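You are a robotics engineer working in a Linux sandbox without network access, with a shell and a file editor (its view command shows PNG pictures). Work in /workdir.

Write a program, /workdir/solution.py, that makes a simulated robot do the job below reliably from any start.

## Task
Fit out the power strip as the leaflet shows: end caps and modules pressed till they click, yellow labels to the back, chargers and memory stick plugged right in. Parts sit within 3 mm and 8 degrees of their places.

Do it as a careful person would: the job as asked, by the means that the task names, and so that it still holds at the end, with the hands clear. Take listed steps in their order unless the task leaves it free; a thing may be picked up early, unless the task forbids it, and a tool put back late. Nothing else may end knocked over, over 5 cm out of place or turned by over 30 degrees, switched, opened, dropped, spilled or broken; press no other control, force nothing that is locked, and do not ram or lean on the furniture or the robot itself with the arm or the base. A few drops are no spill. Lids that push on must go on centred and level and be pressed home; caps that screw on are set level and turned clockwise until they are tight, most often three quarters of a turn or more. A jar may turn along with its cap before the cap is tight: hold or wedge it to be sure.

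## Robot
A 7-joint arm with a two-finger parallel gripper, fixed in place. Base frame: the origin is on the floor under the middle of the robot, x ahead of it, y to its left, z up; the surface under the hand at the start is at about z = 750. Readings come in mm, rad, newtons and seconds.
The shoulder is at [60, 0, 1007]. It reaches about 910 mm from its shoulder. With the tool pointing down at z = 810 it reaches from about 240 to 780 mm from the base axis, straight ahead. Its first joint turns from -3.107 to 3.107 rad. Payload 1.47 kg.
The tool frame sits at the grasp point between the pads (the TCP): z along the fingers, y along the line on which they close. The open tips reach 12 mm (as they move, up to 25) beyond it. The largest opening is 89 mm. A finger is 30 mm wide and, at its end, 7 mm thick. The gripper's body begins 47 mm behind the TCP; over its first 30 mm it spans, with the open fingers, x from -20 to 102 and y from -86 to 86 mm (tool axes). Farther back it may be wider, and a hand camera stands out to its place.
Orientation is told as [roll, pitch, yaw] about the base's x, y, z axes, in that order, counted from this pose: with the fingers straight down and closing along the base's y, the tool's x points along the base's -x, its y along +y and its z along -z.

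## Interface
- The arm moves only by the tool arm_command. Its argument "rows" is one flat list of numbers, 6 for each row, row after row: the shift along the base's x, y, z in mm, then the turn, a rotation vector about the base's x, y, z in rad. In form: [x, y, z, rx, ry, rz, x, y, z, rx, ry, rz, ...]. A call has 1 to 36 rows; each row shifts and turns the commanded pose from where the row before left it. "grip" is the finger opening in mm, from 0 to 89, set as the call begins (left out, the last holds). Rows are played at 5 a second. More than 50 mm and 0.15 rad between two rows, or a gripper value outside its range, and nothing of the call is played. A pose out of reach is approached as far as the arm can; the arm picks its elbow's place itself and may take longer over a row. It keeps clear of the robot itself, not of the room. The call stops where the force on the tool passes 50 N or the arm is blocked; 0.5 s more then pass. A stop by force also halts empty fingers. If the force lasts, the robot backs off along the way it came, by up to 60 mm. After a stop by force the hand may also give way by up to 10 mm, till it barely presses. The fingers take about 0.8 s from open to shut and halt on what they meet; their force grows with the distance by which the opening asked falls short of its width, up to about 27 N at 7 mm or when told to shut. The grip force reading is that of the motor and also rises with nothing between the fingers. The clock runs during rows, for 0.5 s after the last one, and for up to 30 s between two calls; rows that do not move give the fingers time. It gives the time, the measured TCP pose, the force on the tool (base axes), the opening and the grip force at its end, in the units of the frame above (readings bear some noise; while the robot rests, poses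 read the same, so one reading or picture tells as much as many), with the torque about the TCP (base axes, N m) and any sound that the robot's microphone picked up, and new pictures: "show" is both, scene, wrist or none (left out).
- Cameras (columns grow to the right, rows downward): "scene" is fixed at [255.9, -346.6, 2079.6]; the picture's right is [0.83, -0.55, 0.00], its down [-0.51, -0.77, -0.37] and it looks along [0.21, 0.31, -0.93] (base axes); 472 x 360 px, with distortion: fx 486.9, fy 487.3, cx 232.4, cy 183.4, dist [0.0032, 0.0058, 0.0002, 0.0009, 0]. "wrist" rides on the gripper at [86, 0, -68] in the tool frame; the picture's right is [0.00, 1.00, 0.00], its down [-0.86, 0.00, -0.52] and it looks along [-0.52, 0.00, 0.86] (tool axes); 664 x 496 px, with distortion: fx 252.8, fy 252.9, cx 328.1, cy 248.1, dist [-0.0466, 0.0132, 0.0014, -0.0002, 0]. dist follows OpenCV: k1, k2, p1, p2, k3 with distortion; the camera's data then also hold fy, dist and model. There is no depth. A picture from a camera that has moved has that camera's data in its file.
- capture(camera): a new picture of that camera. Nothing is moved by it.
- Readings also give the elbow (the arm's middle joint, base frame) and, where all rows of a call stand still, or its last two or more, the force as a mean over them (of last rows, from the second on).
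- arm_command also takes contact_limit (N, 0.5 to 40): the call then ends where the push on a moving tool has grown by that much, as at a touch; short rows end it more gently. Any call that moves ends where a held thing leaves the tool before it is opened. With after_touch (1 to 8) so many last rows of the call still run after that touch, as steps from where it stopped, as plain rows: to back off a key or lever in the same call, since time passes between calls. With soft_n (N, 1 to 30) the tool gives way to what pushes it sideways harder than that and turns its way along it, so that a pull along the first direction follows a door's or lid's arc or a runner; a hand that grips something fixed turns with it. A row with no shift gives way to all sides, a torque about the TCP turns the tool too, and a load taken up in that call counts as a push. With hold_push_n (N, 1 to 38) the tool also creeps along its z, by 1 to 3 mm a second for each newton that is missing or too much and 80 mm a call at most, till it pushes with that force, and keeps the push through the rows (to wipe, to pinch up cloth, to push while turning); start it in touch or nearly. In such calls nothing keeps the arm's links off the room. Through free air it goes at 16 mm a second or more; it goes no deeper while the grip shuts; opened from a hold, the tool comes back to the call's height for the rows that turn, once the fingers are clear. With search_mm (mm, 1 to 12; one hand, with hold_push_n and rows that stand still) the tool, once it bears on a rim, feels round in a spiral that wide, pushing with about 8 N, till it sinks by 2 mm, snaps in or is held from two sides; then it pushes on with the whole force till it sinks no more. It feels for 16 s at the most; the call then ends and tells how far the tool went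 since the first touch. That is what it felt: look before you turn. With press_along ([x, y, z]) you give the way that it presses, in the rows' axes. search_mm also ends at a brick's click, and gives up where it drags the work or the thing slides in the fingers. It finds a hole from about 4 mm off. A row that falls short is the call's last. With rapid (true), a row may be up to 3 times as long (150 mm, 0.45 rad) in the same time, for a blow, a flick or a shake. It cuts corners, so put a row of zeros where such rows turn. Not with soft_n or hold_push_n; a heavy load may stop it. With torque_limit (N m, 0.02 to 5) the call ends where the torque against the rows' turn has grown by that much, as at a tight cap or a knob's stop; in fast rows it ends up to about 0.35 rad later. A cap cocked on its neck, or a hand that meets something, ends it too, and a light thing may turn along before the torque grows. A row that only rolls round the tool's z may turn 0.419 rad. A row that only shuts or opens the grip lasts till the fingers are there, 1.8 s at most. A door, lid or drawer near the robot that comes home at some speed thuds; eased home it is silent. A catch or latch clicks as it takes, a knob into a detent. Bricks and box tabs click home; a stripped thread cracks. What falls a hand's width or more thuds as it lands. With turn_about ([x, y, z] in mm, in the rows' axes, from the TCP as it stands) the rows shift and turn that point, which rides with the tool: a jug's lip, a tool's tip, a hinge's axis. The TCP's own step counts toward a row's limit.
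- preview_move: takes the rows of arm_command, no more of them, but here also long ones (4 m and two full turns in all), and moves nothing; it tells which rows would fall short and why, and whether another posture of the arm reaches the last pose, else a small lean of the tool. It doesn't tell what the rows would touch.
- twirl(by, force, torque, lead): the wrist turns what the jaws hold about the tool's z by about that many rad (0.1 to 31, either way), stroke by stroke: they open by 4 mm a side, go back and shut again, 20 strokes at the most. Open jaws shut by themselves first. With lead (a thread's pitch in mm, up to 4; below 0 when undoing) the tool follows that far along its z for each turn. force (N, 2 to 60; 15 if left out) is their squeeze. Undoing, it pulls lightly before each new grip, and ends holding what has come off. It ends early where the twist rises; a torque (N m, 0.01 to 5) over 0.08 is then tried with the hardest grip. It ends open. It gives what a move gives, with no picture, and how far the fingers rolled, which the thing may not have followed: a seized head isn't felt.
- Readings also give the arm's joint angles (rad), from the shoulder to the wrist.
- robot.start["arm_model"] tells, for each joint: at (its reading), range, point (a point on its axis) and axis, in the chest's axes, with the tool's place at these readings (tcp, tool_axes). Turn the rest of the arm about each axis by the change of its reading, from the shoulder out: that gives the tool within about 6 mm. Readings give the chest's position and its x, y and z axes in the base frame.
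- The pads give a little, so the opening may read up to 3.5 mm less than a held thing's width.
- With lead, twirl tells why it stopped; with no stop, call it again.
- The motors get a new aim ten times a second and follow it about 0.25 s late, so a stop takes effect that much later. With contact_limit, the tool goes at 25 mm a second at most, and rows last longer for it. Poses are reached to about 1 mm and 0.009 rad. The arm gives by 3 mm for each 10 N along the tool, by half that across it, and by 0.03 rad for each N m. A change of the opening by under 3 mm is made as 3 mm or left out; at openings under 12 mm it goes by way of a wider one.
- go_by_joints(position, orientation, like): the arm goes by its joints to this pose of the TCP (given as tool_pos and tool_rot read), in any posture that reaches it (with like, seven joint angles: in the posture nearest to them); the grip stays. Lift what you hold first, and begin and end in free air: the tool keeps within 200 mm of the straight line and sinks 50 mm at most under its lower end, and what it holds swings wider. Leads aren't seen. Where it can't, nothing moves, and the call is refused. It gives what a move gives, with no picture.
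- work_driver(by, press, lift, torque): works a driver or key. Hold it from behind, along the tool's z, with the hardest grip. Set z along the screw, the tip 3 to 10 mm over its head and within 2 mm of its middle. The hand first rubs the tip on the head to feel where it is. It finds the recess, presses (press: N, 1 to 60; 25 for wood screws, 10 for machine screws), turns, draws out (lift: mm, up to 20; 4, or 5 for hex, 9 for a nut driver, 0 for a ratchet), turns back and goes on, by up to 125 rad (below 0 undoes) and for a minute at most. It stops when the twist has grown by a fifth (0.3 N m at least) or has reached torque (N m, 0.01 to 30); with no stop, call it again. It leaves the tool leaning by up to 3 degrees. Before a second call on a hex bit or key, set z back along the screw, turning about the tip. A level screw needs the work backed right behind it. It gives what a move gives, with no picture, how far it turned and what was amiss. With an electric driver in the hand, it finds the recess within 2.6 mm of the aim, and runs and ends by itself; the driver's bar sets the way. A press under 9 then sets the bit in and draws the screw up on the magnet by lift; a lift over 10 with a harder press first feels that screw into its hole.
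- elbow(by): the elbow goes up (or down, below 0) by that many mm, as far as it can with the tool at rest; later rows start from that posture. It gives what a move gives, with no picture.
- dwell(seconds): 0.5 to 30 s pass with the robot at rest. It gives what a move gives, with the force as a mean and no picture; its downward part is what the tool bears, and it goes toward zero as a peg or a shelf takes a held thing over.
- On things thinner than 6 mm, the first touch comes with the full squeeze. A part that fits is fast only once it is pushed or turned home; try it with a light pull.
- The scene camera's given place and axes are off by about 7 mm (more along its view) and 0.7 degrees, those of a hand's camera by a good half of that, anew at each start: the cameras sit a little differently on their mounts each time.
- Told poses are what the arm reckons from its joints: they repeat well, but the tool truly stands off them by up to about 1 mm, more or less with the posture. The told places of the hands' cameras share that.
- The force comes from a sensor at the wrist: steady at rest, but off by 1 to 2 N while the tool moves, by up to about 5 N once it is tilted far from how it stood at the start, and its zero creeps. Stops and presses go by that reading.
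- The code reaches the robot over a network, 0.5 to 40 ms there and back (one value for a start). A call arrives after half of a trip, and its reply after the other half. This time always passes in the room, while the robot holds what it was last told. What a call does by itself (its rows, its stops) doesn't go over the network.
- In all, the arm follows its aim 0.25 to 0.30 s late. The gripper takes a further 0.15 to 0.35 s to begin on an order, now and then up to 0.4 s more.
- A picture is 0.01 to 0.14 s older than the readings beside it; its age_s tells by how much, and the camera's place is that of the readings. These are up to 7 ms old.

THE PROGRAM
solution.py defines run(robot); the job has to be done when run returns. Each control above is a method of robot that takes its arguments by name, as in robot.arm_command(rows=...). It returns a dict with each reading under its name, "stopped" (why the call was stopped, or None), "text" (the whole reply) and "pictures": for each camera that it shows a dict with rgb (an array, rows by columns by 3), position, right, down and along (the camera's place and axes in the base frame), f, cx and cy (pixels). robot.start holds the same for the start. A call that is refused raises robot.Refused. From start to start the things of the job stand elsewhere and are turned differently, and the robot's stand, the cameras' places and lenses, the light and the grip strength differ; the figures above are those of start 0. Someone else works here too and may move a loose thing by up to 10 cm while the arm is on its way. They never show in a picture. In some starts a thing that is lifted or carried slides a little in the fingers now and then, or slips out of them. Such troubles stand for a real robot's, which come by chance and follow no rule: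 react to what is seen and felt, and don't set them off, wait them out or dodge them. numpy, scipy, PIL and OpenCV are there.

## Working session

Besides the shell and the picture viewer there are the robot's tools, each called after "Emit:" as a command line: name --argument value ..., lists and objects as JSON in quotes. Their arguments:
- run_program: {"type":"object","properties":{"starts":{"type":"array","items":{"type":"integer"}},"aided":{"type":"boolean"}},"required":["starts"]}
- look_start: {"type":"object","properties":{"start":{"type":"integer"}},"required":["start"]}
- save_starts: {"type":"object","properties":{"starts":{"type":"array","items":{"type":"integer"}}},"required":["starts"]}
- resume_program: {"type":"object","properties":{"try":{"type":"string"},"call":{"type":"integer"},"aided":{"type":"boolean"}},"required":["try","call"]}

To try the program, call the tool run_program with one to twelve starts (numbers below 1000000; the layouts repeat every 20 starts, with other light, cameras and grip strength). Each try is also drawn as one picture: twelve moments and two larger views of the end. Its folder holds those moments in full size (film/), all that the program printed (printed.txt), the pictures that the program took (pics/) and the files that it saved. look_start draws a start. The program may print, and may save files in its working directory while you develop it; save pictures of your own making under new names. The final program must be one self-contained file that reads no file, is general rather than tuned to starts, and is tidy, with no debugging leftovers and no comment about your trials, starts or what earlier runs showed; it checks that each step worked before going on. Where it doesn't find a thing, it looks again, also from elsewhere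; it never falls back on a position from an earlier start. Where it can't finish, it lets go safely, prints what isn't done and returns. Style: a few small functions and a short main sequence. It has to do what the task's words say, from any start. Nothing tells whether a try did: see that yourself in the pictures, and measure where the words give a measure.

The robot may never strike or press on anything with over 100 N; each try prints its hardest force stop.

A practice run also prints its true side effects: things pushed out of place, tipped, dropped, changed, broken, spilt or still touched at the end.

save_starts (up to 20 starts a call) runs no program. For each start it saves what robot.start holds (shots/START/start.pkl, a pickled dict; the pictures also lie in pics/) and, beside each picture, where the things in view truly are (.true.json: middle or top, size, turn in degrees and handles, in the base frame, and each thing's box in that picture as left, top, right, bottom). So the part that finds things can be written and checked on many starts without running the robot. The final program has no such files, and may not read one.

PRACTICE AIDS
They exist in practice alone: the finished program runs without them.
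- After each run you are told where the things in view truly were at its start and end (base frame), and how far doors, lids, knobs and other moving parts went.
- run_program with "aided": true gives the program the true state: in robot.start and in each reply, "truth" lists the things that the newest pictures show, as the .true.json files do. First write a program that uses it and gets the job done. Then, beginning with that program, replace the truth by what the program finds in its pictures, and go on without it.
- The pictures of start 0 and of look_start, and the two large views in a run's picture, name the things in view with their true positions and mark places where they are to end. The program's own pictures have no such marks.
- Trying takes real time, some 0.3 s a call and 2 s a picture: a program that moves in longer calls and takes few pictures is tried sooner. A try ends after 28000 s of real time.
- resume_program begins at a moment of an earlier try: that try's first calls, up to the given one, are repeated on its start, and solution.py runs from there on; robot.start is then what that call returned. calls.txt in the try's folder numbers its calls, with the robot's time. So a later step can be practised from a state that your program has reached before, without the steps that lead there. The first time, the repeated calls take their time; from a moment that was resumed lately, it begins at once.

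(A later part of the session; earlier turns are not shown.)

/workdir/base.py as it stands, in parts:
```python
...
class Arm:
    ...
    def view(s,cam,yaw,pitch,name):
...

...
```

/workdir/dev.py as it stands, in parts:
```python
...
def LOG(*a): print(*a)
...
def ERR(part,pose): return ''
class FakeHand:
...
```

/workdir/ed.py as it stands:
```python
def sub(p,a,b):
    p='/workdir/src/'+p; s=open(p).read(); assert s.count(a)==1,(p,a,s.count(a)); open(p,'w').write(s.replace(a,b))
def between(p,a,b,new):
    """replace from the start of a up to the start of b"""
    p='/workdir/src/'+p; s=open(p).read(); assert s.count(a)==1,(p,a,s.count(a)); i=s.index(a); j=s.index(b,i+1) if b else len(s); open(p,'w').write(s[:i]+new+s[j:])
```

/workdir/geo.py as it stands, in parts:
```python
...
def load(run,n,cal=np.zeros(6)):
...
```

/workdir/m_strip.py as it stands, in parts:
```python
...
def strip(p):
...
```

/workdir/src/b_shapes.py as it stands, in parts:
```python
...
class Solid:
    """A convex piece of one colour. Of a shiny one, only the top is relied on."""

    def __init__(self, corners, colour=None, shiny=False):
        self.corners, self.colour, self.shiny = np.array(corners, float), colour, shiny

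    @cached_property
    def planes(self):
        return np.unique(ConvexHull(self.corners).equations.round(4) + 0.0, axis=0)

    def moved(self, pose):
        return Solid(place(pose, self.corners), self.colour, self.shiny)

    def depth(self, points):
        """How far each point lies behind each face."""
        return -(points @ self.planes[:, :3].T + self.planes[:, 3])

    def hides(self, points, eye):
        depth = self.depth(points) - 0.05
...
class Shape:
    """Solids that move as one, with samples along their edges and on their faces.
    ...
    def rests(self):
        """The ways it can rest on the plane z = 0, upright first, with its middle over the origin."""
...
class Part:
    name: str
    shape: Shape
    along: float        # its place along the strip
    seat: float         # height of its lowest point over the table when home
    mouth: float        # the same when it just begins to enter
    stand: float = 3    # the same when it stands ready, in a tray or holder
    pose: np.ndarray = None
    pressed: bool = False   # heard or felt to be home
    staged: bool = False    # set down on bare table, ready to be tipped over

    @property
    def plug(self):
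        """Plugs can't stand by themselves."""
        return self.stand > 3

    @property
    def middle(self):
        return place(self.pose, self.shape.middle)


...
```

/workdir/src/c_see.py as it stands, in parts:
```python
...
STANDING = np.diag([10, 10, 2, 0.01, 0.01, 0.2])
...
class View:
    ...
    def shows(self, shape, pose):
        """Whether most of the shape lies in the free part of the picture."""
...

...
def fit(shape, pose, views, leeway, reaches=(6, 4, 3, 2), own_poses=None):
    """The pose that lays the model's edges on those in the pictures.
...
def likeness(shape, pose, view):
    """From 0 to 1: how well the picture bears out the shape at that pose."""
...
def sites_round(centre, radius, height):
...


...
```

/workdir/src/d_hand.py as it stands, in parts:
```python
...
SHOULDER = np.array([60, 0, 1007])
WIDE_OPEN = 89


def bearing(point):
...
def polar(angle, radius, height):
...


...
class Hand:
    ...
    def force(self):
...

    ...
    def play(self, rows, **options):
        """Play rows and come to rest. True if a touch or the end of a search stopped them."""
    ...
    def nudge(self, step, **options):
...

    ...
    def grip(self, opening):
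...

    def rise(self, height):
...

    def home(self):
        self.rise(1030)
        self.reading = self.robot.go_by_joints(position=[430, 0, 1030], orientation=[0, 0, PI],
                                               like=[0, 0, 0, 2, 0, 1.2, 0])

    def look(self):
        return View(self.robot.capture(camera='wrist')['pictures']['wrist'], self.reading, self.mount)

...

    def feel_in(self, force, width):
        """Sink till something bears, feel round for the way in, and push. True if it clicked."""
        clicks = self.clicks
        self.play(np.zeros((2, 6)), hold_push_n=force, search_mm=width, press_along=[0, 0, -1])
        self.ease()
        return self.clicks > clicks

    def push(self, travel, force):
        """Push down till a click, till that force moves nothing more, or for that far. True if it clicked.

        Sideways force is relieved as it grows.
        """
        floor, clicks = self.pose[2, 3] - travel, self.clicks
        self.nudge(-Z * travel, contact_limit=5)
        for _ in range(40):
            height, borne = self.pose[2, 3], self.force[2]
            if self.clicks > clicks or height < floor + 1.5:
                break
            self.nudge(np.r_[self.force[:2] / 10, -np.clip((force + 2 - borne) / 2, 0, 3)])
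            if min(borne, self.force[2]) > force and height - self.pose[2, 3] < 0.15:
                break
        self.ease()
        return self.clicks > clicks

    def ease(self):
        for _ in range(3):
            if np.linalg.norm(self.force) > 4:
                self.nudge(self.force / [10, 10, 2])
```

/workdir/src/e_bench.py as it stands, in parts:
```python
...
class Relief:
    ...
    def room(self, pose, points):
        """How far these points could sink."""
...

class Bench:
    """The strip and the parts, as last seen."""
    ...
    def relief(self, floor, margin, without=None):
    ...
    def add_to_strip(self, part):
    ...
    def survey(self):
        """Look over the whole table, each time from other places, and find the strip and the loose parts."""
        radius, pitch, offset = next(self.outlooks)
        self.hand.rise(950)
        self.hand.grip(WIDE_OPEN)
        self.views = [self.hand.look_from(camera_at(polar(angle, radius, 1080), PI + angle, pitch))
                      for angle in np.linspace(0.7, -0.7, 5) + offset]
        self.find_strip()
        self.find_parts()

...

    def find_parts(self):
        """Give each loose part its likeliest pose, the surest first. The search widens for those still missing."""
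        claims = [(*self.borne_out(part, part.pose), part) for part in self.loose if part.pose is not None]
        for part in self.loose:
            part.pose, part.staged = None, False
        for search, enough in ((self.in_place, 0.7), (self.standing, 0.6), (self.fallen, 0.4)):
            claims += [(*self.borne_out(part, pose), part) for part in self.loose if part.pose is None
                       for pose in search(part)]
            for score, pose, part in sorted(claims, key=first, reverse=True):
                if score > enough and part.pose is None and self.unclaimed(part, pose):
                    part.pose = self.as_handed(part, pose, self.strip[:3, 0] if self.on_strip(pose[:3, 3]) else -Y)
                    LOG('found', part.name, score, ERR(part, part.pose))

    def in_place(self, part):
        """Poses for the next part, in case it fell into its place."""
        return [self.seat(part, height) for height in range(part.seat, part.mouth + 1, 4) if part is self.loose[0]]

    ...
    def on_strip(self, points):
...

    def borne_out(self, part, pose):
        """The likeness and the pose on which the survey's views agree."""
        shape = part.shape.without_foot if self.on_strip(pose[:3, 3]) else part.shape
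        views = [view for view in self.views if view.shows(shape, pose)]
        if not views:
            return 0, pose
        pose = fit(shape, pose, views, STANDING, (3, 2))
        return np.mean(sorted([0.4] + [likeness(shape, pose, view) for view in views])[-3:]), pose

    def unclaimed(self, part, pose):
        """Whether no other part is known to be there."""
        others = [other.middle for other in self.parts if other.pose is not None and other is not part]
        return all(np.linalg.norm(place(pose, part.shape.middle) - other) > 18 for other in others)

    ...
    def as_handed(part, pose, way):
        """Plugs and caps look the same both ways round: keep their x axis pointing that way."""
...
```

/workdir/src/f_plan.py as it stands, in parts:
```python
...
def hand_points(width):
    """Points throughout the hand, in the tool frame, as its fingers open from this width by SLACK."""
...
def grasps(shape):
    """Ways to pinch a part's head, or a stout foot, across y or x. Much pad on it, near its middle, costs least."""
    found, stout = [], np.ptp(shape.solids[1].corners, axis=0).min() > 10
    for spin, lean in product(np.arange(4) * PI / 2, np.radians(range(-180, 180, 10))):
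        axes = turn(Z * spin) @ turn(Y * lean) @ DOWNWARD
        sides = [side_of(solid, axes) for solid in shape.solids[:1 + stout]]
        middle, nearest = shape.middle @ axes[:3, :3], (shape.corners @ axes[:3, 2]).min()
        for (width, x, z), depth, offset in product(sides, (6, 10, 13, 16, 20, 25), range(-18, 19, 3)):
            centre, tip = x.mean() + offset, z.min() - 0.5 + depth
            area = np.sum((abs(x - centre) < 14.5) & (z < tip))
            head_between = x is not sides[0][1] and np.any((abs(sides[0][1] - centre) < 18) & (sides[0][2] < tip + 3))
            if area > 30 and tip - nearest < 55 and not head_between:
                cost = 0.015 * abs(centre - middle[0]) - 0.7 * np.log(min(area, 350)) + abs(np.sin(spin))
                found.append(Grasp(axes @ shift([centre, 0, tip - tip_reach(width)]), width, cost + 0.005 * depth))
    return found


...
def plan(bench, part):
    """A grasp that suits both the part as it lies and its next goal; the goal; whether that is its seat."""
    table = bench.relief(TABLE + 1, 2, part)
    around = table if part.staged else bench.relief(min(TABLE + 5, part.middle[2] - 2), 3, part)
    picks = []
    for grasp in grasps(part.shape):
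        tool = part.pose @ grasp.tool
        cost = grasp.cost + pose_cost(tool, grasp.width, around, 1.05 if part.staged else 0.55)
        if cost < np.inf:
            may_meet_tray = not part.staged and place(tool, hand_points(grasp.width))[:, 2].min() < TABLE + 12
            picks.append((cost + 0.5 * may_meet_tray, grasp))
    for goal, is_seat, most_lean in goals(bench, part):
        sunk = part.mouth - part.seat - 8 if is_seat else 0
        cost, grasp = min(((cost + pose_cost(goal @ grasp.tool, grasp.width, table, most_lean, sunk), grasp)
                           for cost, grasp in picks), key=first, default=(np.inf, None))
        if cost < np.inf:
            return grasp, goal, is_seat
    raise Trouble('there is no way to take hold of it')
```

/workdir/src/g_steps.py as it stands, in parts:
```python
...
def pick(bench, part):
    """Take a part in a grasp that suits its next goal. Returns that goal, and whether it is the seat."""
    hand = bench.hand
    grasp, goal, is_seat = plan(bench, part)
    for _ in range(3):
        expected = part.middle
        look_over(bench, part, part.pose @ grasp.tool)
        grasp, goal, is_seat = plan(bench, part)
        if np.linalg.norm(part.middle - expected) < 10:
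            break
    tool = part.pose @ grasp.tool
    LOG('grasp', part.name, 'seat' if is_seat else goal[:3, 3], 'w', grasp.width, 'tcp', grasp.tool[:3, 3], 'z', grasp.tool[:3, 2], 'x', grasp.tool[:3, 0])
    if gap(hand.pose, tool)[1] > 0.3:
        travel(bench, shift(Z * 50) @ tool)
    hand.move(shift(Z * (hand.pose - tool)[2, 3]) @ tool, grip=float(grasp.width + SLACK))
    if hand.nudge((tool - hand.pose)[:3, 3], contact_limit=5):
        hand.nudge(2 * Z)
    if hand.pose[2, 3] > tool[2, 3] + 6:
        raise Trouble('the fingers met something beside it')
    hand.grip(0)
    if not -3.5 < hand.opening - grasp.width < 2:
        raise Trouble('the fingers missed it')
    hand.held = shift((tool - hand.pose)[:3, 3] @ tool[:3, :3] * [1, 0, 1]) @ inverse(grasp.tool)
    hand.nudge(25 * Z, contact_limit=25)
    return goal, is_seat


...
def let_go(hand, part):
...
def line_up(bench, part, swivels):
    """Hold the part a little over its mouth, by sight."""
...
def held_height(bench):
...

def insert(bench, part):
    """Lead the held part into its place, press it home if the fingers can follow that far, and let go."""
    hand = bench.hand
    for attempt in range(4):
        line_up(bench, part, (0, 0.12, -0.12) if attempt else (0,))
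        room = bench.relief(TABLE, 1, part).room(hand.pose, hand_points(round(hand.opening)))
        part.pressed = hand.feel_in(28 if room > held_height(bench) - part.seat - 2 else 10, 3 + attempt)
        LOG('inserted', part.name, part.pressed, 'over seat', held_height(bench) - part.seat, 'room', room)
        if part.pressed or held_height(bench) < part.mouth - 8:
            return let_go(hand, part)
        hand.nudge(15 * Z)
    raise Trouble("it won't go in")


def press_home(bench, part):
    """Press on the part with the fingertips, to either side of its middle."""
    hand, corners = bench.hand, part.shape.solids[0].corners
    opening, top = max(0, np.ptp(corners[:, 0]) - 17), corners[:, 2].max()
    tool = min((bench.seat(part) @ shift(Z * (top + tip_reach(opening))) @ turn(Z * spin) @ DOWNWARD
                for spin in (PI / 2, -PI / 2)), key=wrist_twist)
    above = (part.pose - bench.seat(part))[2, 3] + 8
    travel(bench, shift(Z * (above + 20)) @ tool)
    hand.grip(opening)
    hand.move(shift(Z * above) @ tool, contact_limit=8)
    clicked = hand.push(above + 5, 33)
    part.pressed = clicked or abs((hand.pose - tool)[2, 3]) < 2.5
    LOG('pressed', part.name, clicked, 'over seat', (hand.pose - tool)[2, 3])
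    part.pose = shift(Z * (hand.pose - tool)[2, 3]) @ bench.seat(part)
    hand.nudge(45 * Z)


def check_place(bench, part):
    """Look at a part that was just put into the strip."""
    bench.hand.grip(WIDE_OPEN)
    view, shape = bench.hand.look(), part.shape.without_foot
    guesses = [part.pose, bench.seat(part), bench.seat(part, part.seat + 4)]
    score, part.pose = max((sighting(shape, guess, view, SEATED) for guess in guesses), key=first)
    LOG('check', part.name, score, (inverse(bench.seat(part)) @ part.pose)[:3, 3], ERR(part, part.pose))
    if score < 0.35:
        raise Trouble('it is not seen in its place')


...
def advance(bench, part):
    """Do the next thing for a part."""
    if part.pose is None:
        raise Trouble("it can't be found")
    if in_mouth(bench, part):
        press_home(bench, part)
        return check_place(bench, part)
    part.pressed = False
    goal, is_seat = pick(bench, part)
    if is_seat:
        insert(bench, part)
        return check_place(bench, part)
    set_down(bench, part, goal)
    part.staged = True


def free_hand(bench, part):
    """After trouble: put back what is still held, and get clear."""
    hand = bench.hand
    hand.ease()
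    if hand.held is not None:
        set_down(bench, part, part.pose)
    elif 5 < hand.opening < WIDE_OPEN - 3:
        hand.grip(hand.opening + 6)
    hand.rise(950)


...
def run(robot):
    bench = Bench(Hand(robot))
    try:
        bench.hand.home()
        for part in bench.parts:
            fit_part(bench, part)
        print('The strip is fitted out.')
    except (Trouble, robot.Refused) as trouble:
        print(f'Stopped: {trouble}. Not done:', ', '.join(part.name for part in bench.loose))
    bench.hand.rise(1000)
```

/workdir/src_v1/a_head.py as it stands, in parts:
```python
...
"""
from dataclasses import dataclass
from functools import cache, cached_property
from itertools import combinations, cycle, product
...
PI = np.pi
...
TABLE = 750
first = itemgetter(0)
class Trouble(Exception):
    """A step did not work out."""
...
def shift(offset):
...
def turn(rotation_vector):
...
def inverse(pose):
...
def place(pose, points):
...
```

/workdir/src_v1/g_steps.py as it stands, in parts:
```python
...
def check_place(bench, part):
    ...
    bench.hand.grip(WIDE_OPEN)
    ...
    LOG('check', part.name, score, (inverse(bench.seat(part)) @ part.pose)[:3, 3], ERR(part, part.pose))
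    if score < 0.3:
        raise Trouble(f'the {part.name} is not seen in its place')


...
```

```bash
cd /workdir && export OMP_NUM_THREADS=1 OPENBLAS_NUM_THREADS=1 && python - <<'E'
from ed import *
p='a_head.py'
sub(p,"from dataclasses import dataclass\n","from copy import copy\nfrom dataclasses import dataclass\n")
p='b_shapes.py'
sub(p,'''    @cached_property
    def without_foot(self):
        return Shape(self.solids[:1] + self.solids[2:])

''','''    def among(self, solids):
        """The same shape, partly hidden by other solids."""
        shape = copy(self)
        shape.solids = self.solids + solids
        return shape

''')
sub(p,"    staged: bool = False    # set down on bare table, ready to be tipped over\n","    staged: bool = False    # set down on bare table, ready to be tipped over\n    earlier: list = ()      # views of the table from before it was last picked up\n")
p='d_hand.py'
between(p,'    def home','    def look(self)','''    def unwind(self):
        """Bring the arm to its plain posture, over the middle of the table, if it has left that posture."""
        joints = self.reading['joint angles']
        if abs(joints[2]) > 1 or abs(joints[4]) > 1.3:
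            self.rise(1030)
            self.reading = self.robot.go_by_joints(position=[430, 0, 1030], orientation=[0, 0, PI],
                                                   like=[0, 0, 0, 2, 0, 1.2, 0])

''')
p='e_bench.py'
between(p,'    def find_parts','    def in_place','''    def find_parts(self):
        """Give each loose part its likeliest pose, the surest first. The search widens for those still missing."""
        claims = [(*self.borne_out(part, part.pose, 0.65), part) for part in self.loose if part.pose is not None]
        for part in self.loose:
            part.pose, part.staged = None, False
        for search, enough in ((self.in_place, 0.6), (self.standing, 0.6), (self.fallen, 0.4)):
            claims += [(*self.borne_out(part, pose), part) for part in self.loose if part.pose is None
                       for pose in search(part) if self.is_new(part, pose)]
            for score, pose, part in sorted(claims, key=first, reverse=True):
                if score > enough and part.pose is None and self.unclaimed(part, pose):
                    part.pose = self.as_handed(part, pose, self.strip[:3, 0] if self.on_strip(pose[:3, 3]) else -Y)
                    LOG('found', part.name, score, ERR(part, part.pose))

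''')
between(p,'    def borne_out','    def unclaimed','''    def in_sight(self, part, pose):
        """A part's shape at a pose, with the strip hiding what it would."""
        solids = self.strip_shape.solids if self.on_strip(pose[:3, 3]) else []
        return part.shape.among([solid.moved(inverse(pose) @ self.strip) for solid in solids])

    def borne_out(self, part, pose, if_unseen=0):
        """The likeness and the pose on which the survey's views agree."""
        shape = self.in_sight(part, pose)
        views = [view for view in self.views if view.shows(shape, pose)]
        if not views:
            return if_unseen, pose
        pose = fit(shape, pose, views, STANDING, (3, 2))
        return np.mean(sorted([0.4] + [likeness(shape, pose, view) for view in views])[-3:]), pose

    def is_new(self, part, pose):
        """Whether nothing like the part was there while the part was known to be elsewhere."""
        return all(likeness(part.shape, pose, view) < 0.4 for view in part.earlier)

''')
p='f_plan.py'
sub(p,"(6, 10, 13, 16, 20, 25)","(6, 9, 13, 16, 20, 25)")
between(p,"    table = bench.relief(TABLE + 1, 2, part)","    picks = []",'''    floor = min(place(part.pose, part.shape.corners)[:, 2].min() + 0.5, TABLE + 5)
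    table, around = bench.relief(TABLE + 1, 2, part), bench.relief(floor, 3, part)
''')
p='g_steps.py'
between(p,'def insert','def press_home','''def room_below(bench, part):
    """How far the hand can sink before the fingers meet the strip."""
    return bench.relief(TABLE, 1, part).room(bench.hand.pose, hand_points(round(bench.hand.opening)))


def insert(bench, part):
    """Lead the held part into its place, press it as far as the fingers can follow, and let go."""
    hand = bench.hand
    for attempt in range(4):
        line_up(bench, part, (0, 0.12, -0.12) if attempt else (0,))
        clicks = hand.clicks
        hand.nudge(-Z * min(room_below(bench, part), part.mouth + 8 - part.seat), contact_limit=5)
        if held_height(bench) > part.mouth - 5:
            hand.feel_in(14, 3 + attempt)
        if hand.clicks == clicks and held_height(bench) < part.mouth - 2 and room_below(bench, part) > 2:
            hand.push(min(room_below(bench, part) + 2, held_height(bench) - part.seat + 6))
        part.pressed = hand.clicks > clicks
        LOG('inserted', part.name, part.pressed, 'over seat', held_height(bench) - part.seat, 'room', room_below(bench, part))
        if part.pressed or held_height(bench) < part.mouth - 8:
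            return let_go(hand, part)
        hand.nudge(15 * Z)
    raise Trouble("it won't go in")


''')
sub(p,'''    clicked = hand.push(above + 5, 33)
    part.pressed = clicked or abs((hand.pose - tool)[2, 3]) < 2.5
    LOG('pressed', part.name, clicked,''','''    clicks = hand.clicks
    hand.push(above + 5)
    part.pressed = hand.clicks > clicks or abs((hand.pose - tool)[2, 3]) < 2.5
    LOG('pressed', part.name, hand.clicks > clicks,''')
sub(p,"bench.hand.look(), part.shape.without_foot","bench.hand.look(), bench.in_sight(part, part.pose)")
sub(p,"    if score < 0.35:\n","    if score < 0.3:\n")
sub(p,"    hand.grip(0)\n","    part.earlier = bench.views\n    hand.grip(0)\n")
sub(p,'''    part.pressed = False
    goal, is_seat''','''    part.pressed = False
    bench.hand.unwind()
    goal, is_seat''')
sub(p,'''    if hand.held is not None:
        set_down''','''    if hand.held is not None:
        hand.unwind()
        set_down''')
sub(p,"    hand.rise(950)\n","    hand.rise(950)\n    hand.unwind()\n")
sub(p,"        bench.hand.home()\n","")
p='d_hand.py'
between(p,'    def feel_in','    def ease','''    def feel_in(self, force, width):
        """Sink till something bears, feel round for the way in, and push with that force."""
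        self.play(np.zeros((2, 6)), hold_push_n=force, search_mm=width, press_along=[0, 0, -1])
        self.ease()

    def push(self, travel):
        """Push down till a click, till the full force moves nothing more, or for that far.

        Sideways force is relieved as it grows.
        """
        floor, clicks = self.pose[2, 3] - travel, self.clicks
        if self.force[2] < 3:
            self.nudge(-Z * travel, contact_limit=5)
        for _ in range(40):
            height, borne = self.pose[2, 3], self.force[2]
            if self.clicks > clicks or height < floor + 1:
                break
            self.nudge(np.r_[self.force[:2] / 10, -np.clip((FULL_FORCE + 2 - borne) / 2, 0, 3)])
            if min(borne, self.force[2]) > FULL_FORCE and height - self.pose[2, 3] < 0.15:
                break
        self.ease()

''')
sub(p,"WIDE_OPEN = 89\n","WIDE_OPEN = 89\nFULL_FORCE = 33\n")
E
python - <<'E'
import pickle
d=pickle.load(open('/workdir/shots/0/start.pkl','rb')); print([k for k in d if 'joint' in k])
import numpy as np
print(np.array([[v for k,v in pickle.load(open(f'/workdir/shots/{s}/start.pkl','rb')).items() if k.startswith('joint')][0] for s in range(20)]).round(1)[:,[2,4]].T)
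E
cat > t_chain.py <<'E'
from dev import *
import dev
dev.LOG=lambda *a:None
rng=np.random.default_rng(int(sys.argv[1])); idx=list(map(int,sys.argv[2:]))
for i in idx:
  for k in range(1,6):
    res=[]
    for trial in range(3):
        b=Bench(FakeHand(np.zeros(6))); b.strip=shift([rng.choice([520,570,620]),rng.choice([-40,10,60,110]),750])@turn(Z*np.radians(-90))
        for p in b.parts[:i]: b.add_to_strip(p)
        def spots(part):
            R=b.relief(TABLE,20,part); S=[polar(a,r,TABLE) for r,a in product((380,420,460),np.arange(-.9,.91,.1))]
            return sorted([s for s in S if R.room(np.eye(4),sites_round(s,64,TABLE))>-1],key=lambda s:np.linalg.norm(s-part.middle))
        b.work_spots=spots; p=b.parts[i]
        p.pose=shift(place(b.strip,[rng.uniform(-200,200),-rng.uniform(70,150),0]))@turn(Z*rng.uniform(0,6.3))@p.shape.rests[k]; s=''
        for n in range(6):
            try: g,goal,seat=plan(b,p)
            except Trouble: s+='FAIL'; break
            l=lambda T:np.degrees(np.arccos(-(T@g.tool)[2,2]))
            s+=f'{l(p.pose):.0f}>{l(goal):.0f}w{g.width} '
            if seat: break
            p.pose=goal; p.staged=True
        else: s+='LOOP'
        res.append(s)
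    print(p.name[:8],k,' | '.join(res),flush=True)
E
(python t_chain.py 1 1 4 6 > v/o1.txt 2>&1 & python t_chain.py 2 9 11 > v/o2.txt 2>&1; wait); cat v/o1.txt v/o2.txt | cut -c1-200
```

```text
['joint angles']
[[-1.1 -0.  -0.   0.4  0.   0.   0.3 -0.6  0.4  0.  -1.   0.  -0.9  0.
   0.4  0.8 -0.   0.  -0.5  0. ]
 [-0.6  0.  -0.   0.1  0.   0.   0.1 -0.4  0.1 -0.  -0.7 -0.  -0.4  0.
   0.1  0.7  0.   0.  -0.3 -0. ]]
right en 1 0>0w57 60>30w57 0>0w57  | 0>0w57 60>30w57 0>0w57  | 0>0w57 60>30w57 0>0w57 
/workdir/t_chain.py:19: RuntimeWarning: invalid value encountered in arccos
  l=lambda T:np.degrees(np.arccos(-(T@g.tool)[2,2]))
right en 2 0>nanw57 60>30w57 0>0w57  | 0>0w57 60>30w57 0>0w57  | 0>0w57 60>30w57 0>0w57 
right en 3 0>0w26 60>30w26 0>0w57  | 0>0w26 50>40w26 0>0w57  | 0>0w26 60>30w26 0>0w57 
right en 4 0>0w26 60>30w26 0>0w57  | 0>0w26 60>30w26 0>0w57  | 0>0w26 60>30w26 0>0w57 
right en 5 0>0w57 60>30w57 60>30w57 0>0w57  | 0>0w57 60>30w57 60>30w57 0>0w57  | 0>0w57 60>30w57 60>30w57 0>0w57 
orange s 1 5>5w40 55>30w45 0>0w45  | 5>5w40 55>30w45 0>0w45  | 5>5w40 55>30w45 0>0w45 
orange s 2 5>5w40 55>30w45 0>0w45  | 5>5w40 55>30w45 0>0w45  | 5>5w40 55>30w45 0>0w45 
orange s 3 5>5w40 55>30w45 0>0w45  | 5>5w40 55>30w45 0>0w45  | 5>5w40 55>30w45 0>0w45 
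orange s 4 5>5w40 55>30w45 0>0w45  | 5>5w40 55>30w45 0>0w45  | 5>5w40 55>30w45 0>0w45 
orange s 5 0>0w40 60>35w40 55>30w45 0>0w45  | 0>0w40 60>35w40 55>30w45 0>0w45  | 0>0w40 60>35w40 55>30w45 0>0w45 
network  1 5>5w40 55>30w45 0>0w45  | 5>5w45 55>30w45 0>0w45  | 5>5w40 55>30w45 0>0w45 
network  2 5>5w40 55>30w45 0>0w45  | 5>5w40 55>30w45 0>0w45  | 5>5w45 55>30w45 0>0w45 
network  3 5>5w18 45>40w22 0>0w45  | 5>5w18 55>30w22 0>0w45  | 5>5w18 55>30w22 0>0w45 
network  4 5>5w18 55>30w22 0>0w45  | 5>5w18 55>30w22 0>0w45  | 5>5w18 55>30w22 0>0w45 
network  5 0>0w40 60>35w40 55>30w45 0>0w45  | 0>0w40 60>35w40 55>30w45 0>0w45  | 0>0w40 60>35w40 45>40w45 0>0w45 
white ch 1 0>0w20 50>40w20  | 0>0w20 50>40w20  | 0>0w20 50>40w20 
white ch 2 0>0w20 60>30w20  | 0>0w20 60>30w20  | 0>0w20 60>30w20 
white ch 3 0>0w36 0>0w36 0>0w36 0>0w36 0>0w36 0>0w36 LOOP | 0>0w36 0>0w36 0>0w36 0>0w36 0>0w36 0>0w36 LOOP | 0>0w36 0>0w36 0>0w36 0>0w36 0>0w36 0>0w36 LOOP
white ch 4 0>0w36 60>30w36  | 0>0w36 60>30w36  | 0>0w36 60>30w36 
white ch 5 0>0w20 0>0w20 0>0w20 0>0w20 0>0w20 0>0w20 LOOP | 0>0w20 0>0w20 0>0w20 0>0w20 0>0w20 0>0w20 LOOP | 0>0w20 0>0w20 0>0w20 0>0w20 0>0w20 0>0w20 LOOP
/workdir/t_chain.py:19: RuntimeWarning: invalid value encountered in arccos
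  l=lambda T:np.degrees(np.arccos(-(T@g.tool)[2,2]))
memory s 1 0>nanw18 nan>0w18 0>0w18 0>0w18 0>0w18 0>0w18 LOOP | 0>0w18 0>0w18 0>0w18 0>0w18 0>0w18 0>0w18 LOOP | 20>20w18 nan>0w18 0>nanw18 nan>nanw18 nan>nanw18 nan>nanw18 LOOP
memory s 2 0>0w18 50>40w18  | 10>10w18 50>40w18  | 0>0w18 50>40w18 
memory s 3 30>30w9 0>0w9 0>0w9 0>0w9 0>0w9 0>0w9 LOOP | 0>0w9 0>0w9 0>nanw9 nan>0w9 0>nanw9 nan>0w9 LOOP | 0>0w9 0>0w9 0>0w9 0>0w9 0>0w9 0>0w9 LOOP
memory s 4 0>0w9 0>0w9 0>0w9 0>0w9 0>0w9 0>0w9 LOOP | 10>10w9 0>0w9 0>0w9 0>0w9 0>0w9 0>0w9 LOOP | 0>nanw9 nan>0w9 0>0w9 0>0w9 0>0w9 0>0w9 LOOP
memory s 5 0>0w18 0>0w18 0>0w18 0>0w18 0>0w18 0>0w18 LOOP | 0>0w18 0>0w18 0>0w18 0>0w18 0>0w18 0>0w18 LOOP | 0>0w18 0>0w18 0>0w18 0>0w18 0>0w18 0>0w18 LOOP
```

```bash
cd /workdir && wc -l src/*.py && cat src/a_head.py src/b_shapes.py
```

```text
   69 src/a_head.py
  195 src/b_shapes.py
  252 src/c_see.py
  149 src/d_hand.py
  199 src/e_bench.py
  100 src/f_plan.py
  236 src/g_steps.py
   36 src/z_dev.py
 1236 total
"""Fit out the desk power strip as its leaflet shows.

Every thing is found by fitting its solid model to pictures of the wrist
camera. Each part is picked, measured in the hand, pressed home till it
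clicks and checked by sight. Lengths are in mm, angles in rad, forces in N;
poses are 4 x 4 matrices.
"""
from copy import copy
from dataclasses import dataclass
from functools import cache, cached_property
from itertools import combinations, cycle, product
from operator import itemgetter

import cv2
import numpy as np
from scipy.spatial import ConvexHull
from scipy.spatial.transform import Rotation

PI = np.pi
X, Y, Z = np.eye(3)
TABLE = 750
first = itemgetter(0)


class Trouble(Exception):
    """A step did not work out."""


# ---------------------------------------------------------------- poses

def shift(offset):
    pose = np.eye(4)
    pose[:3, 3] = offset
    return pose


def turn(rotation_vector):
    pose = np.eye(4)
    pose[:3, :3] = Rotation.from_rotvec(rotation_vector).as_matrix()
    return pose


def inverse(pose):
    return np.linalg.inv(pose)


def place(pose, points):
    return np.asarray(points) @ pose[:3, :3].T + pose[:3, 3]


def rotation_of(pose):
    return Rotation.from_matrix(pose[:3, :3]).as_rotvec()


def nudged(pose, step, pivot):
    """The pose shifted by step[:3] and turned by step[3:] about a point."""
    return shift(pivot + step[:3]) @ turn(step[3:]) @ shift(-pivot) @ pose


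def gap(pose, other):
    """Distance and angle between two poses."""
    between = inverse(pose) @ other
    return np.linalg.norm(between[:3, 3]), np.linalg.norm(rotation_of(between))


def unit(vectors):
    return vectors / np.maximum(np.linalg.norm(vectors, axis=-1, keepdims=True), 1e-9)


# ---------------------------------------------------------------- solid models

HUES = dict(yellow=50, orange=22, red=3, green=122, blue=220, purple=270)
COLOURS = ['black', 'charcoal', 'dark', 'dim', 'grey', 'light', *HUES]


class Solid:
    """A convex piece of one colour. Of a shiny one, only the top is relied on."""

    def __init__(self, corners, colour=None, shiny=False):
        self.corners, self.colour, self.shiny = np.array(corners, float), colour, shiny

    @cached_property
    def planes(self):
        return np.unique(ConvexHull(self.corners).equations.round(4) + 0.0, axis=0)

    def moved(self, pose):
        return Solid(place(pose, self.corners), self.colour, self.shiny)

    def depth(self, points):
        """How far each point lies behind each face."""
        return -(points @ self.planes[:, :3].T + self.planes[:, 3])

    def hides(self, points, eye):
        depth = self.depth(points) - 0.05
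        rate = (eye - points) @ self.planes[:, :3].T
        crossing = depth / np.where(abs(rate) < 1e-9, 1e-9, rate)
        enter = np.where(rate <= -1e-9, crossing, 0).max(1)
        return np.maximum(enter, 0) < np.where(rate > -1e-9, crossing, 1).min(1)

    def edge_samples(self, spacing):
        """Rows of a point, the edge's direction and the normals of its two faces."""
        touching, normals = abs(self.depth(self.corners)) < 0.05, self.planes[:, :3]
        for i, j in combinations(range(len(normals)), 2):
            ends = self.corners[touching[:, i] & touching[:, j]]
            length = np.linalg.norm(ends[-1] - ends[0]) if len(ends) > 1 else 0
            if length > 2 and (not self.shiny or normals[[i, j], 2].max() > 0.9):
                for point in np.linspace(ends[0], ends[-1], max(1, int(length / spacing)) + 2)[1:-1]:
                    yield point, (ends[-1] - ends[0]) / length, normals[i], normals[j]

    def face_samples(self, spacing):
        """Rows of a point and its face's normal."""
        steps = spacing * np.mgrid[-20:21, -20:21].reshape(2, -1).T
        for plane in self.planes:
            if not self.shiny or plane[2] > 0.9:
                corners = self.corners[abs(self.corners @ plane[:3] + plane[3]) < 0.05]
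                grid = corners.mean(0) + steps @ np.linalg.svd(corners - corners.mean(0))[2][:2]
                rims = abs(self.planes[:, :3] @ plane[:3]) < 0.999
                yield from ((point, plane[:3]) for point in grid[(self.depth(grid)[:, rims] > 1.2).all(1)])


def block(xs, ys, zs, *looks):
    return Solid(list(product(xs, ys, zs)), *looks)


def rounded(half_x, half_y, radius, zs, colour, chamfer=0):
    """An upright block with round corners and a chamfer round its top."""
    rings = {(radius, zs[0]), (radius, zs[1] - chamfer), (radius - chamfer, zs[1])}
    return Solid([(sx * (half_x - radius + r * np.cos(a)), sy * (half_y - radius + r * np.sin(a)), z)
                  for sx, sy, a, (r, z) in product((-1, 1), (-1, 1), np.linspace(0, PI / 2, 4), rings)], colour)


def mark(xs, ys, z, colour):
    """A patch of colour on a top face."""
    return block(xs, ys, (z - 0.5, z + 0.15), colour, True)


class Shape:
    """Solids that move as one, with samples along their edges and on their faces.

    Of a part's solids, the first is its head and the second its foot, which goes into the strip.
    """

    SIGHTS = unit(np.array([d for d in product(range(-2, 3), repeat=3) if max(map(abs, d)) == 2], float))

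    def __init__(self, solids, spacing=3.0):
        self.solids = solids
        self.corners = np.vstack([s.corners for s in solids])
        self.middle = (self.corners.min(0) + self.corners.max(0)) / 2
        self.radius = np.linalg.norm(self.corners - self.middle, axis=1).max()
        coloured = [s for s in solids if s.colour]
        edges = np.array([row for s in coloured for row in s.edge_samples(spacing)])
        self.points, self.directions, self.sides = edges[:, 0], edges[:, 1], edges[:, 2:]
        faces = [(*row, COLOURS.index(s.colour)) for s in coloured for row in s.face_samples(1.7 * spacing)]
        self.spots, self.normals, self.colours = (np.array(column) for column in zip(*faces))

    def unhidden(self, points, eye):
        return ~np.any([s.hides(points, eye) for s in self.solids], axis=0)

    def edges_seen(self, eye):
        """How well each edge sample shows: sharp edges in sight, and blunt ones where they make the outline."""
        facing = np.einsum('nij,nj->ni', self.sides, unit(eye - self.points))
        marked = ((self.sides[:, 0] * self.sides[:, 1]).sum(1) < 0.3) | (facing.prod(1) < 0)
        return self.unhidden(self.points, eye) * marked * np.clip(2.5 * facing.max(1), 0, 1)

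    def spots_seen(self, eye):
        """How squarely each face sample shows."""
        return self.unhidden(self.spots, eye) * np.maximum((self.normals * unit(eye - self.spots)).sum(1), 0) ** 2

    @cached_property
    def sight_tables(self):
        """The same for each of the SIGHTS."""
        return [np.array([seen(self.middle + 300 * sight) for sight in self.SIGHTS], np.float32)
                for seen in (self.edges_seen, self.spots_seen)]

    def among(self, solids):
        """The same shape, partly hidden by other solids."""
        shape = copy(self)
        shape.solids = self.solids + solids
        return shape

    @cached_property
    def rests(self):
        """The ways it can rest on the plane z = 0, upright first, with its middle over the origin."""
        hull, poses = Solid(self.corners), []
        for down in (-Z, X, -X, Y, -Y, Z):
            normal = hull.planes[np.argmax(hull.planes[:, :3] @ down / hull.depth(self.middle)), :3]
            pose = turn(Rotation.align_vectors([-Z], [normal])[0].as_rotvec()) @ shift(-self.middle)
            poses.append(shift(-Z * place(pose, self.corners)[:, 2].min()) @ pose)
        return poses

    def nearest_rest(self, pose):
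        """The rest, turned about the vertical, that comes nearest to this attitude."""
        rest = max(self.rests, key=lambda rest: rest[2, :3] @ pose[2, :3])
        spin = pose[:2, :3] @ rest[:2, :3].T
        return turn(Z * np.arctan2(spin[1, 0] - spin[0, 1], spin.trace())) @ rest


def module_shape(width, colour, marks=()):
    half, foot = width / 2 - 0.1, width / 2 - 2.5
    stem = [(sx * (foot - inset), sy * (20 - inset), z)
            for sx, sy, (inset, z) in product((-1, 1), (-1, 1), ((1.7, 0), (0, 2), (0, 28)))]
    return Shape([block((-half, half), (-22.4, 22.4), (27.2, 38.8), colour), Solid(stem, 'dark'),
                  mark((1.8 - half, half - 1.8), (14.2, 21.1), 38.8, 'yellow'), *marks])


def charger_shape(colour, *marks):
    return Shape([rounded(17.8, 9.9, 6.5, (19.3, 68.7), colour), block((-11, 11), (-2, 2), (0, 19.3)), *marks])


DIVIDERS = (-114.8, -69.25, -23.7, 21.95, 45.15, 68.35, 91.6, 114.8)
BAYS = [(left + right) / 2 for left, right in zip(DIVIDERS, DIVIDERS[1:])]
STRIP = ([block((-154.7, 154.7), (-42.3, 42.3), (0, 6), 'dark')]
         + [block((-116.8, 116.8), (20.6 * s, 28.8 * s), (6, 41.8), 'light', True) for s in (-1, 1)]
         + [block((126.2 * s, 135.5 * s), (-19.4, 19.4), (6, 38.6), 'light', True) for s in (-1, 1)]
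         + [block((x - 2.2, x + 2.2), (-20.6, 20.6), (6, 41.8), 'dark', True) for x in DIVIDERS]
         + [block((x - 6, x + 6), (-12, 12), (6, 12.9), 'yellow', True) for x in BAYS])
CAP = Shape([rounded(12.8, 28.7, 2.5, (0, 44.6), 'charcoal', 2),
             block((-6.8, 6.8), (-21.4, 21.4), (-0.15, 0.5), 'black')])
STICK = Shape([rounded(4.4, 8.9, 2.5, (12.2, 54.7), 'blue'), block((-2.2, 2.2), (-6, 6), (0, 12.2))])


@dataclass(eq=False)
class Part:
    name: str
    shape: Shape
    along: float        # its place along the strip
    seat: float         # height of its lowest point over the table when home
    mouth: float        # the same when it just begins to enter
    stand: float = 3    # the same when it stands ready, in a tray or holder
    pose: np.ndarray = None
    pressed: bool = False   # heard or felt to be home
    staged: bool = False    # set down on bare table, ready to be tipped over
    earlier: list = ()      # views of the table from before it was last picked up

    @property
    def plug(self):
        """Plugs can't stand by themselves."""
        return self.stand > 3

    @property
    def middle(self):
        return place(self.pose, self.shape.middle)


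def leaflet():
    """The parts in the leaflet's order."""
    def module(name, bay, width, colour, *marks):
        return Part(name, module_shape(width, colour, marks), BAYS[bay], 14, 42)

    return [Part('left end cap', CAP, -130.7, 8, 38),
            Part('right end cap', CAP, 130.7, 8, 38),
            module('switch module', 0, 45, 'grey', mark((-9, 9), (-16, 10), 41, 'red')),
            module('white socket module', 1, 45, 'light'),
            module('orange socket module', 2, 45, 'orange'),
            module('usb module', 3, 22.5, 'blue', mark((-2.7, 2.7), (-6.3, 6.3), 38.8, 'dark')),
            module('network module', 4, 22.5, 'green'),
            module('video module', 5, 22.5, 'purple'),
            module('blank module', 6, 22.5, 'dark'),
            Part('white charger', charger_shape('light', mark((-4.4, 4.4), (-1.6, 1.6), 68.7, 'dark')),
                 BAYS[1], 34, 53, 7),
            Part('black charger', charger_shape('dim'), BAYS[2], 34, 53, 7),
            Part('memory stick', STICK, BAYS[3], 41, 53, 14)]
```

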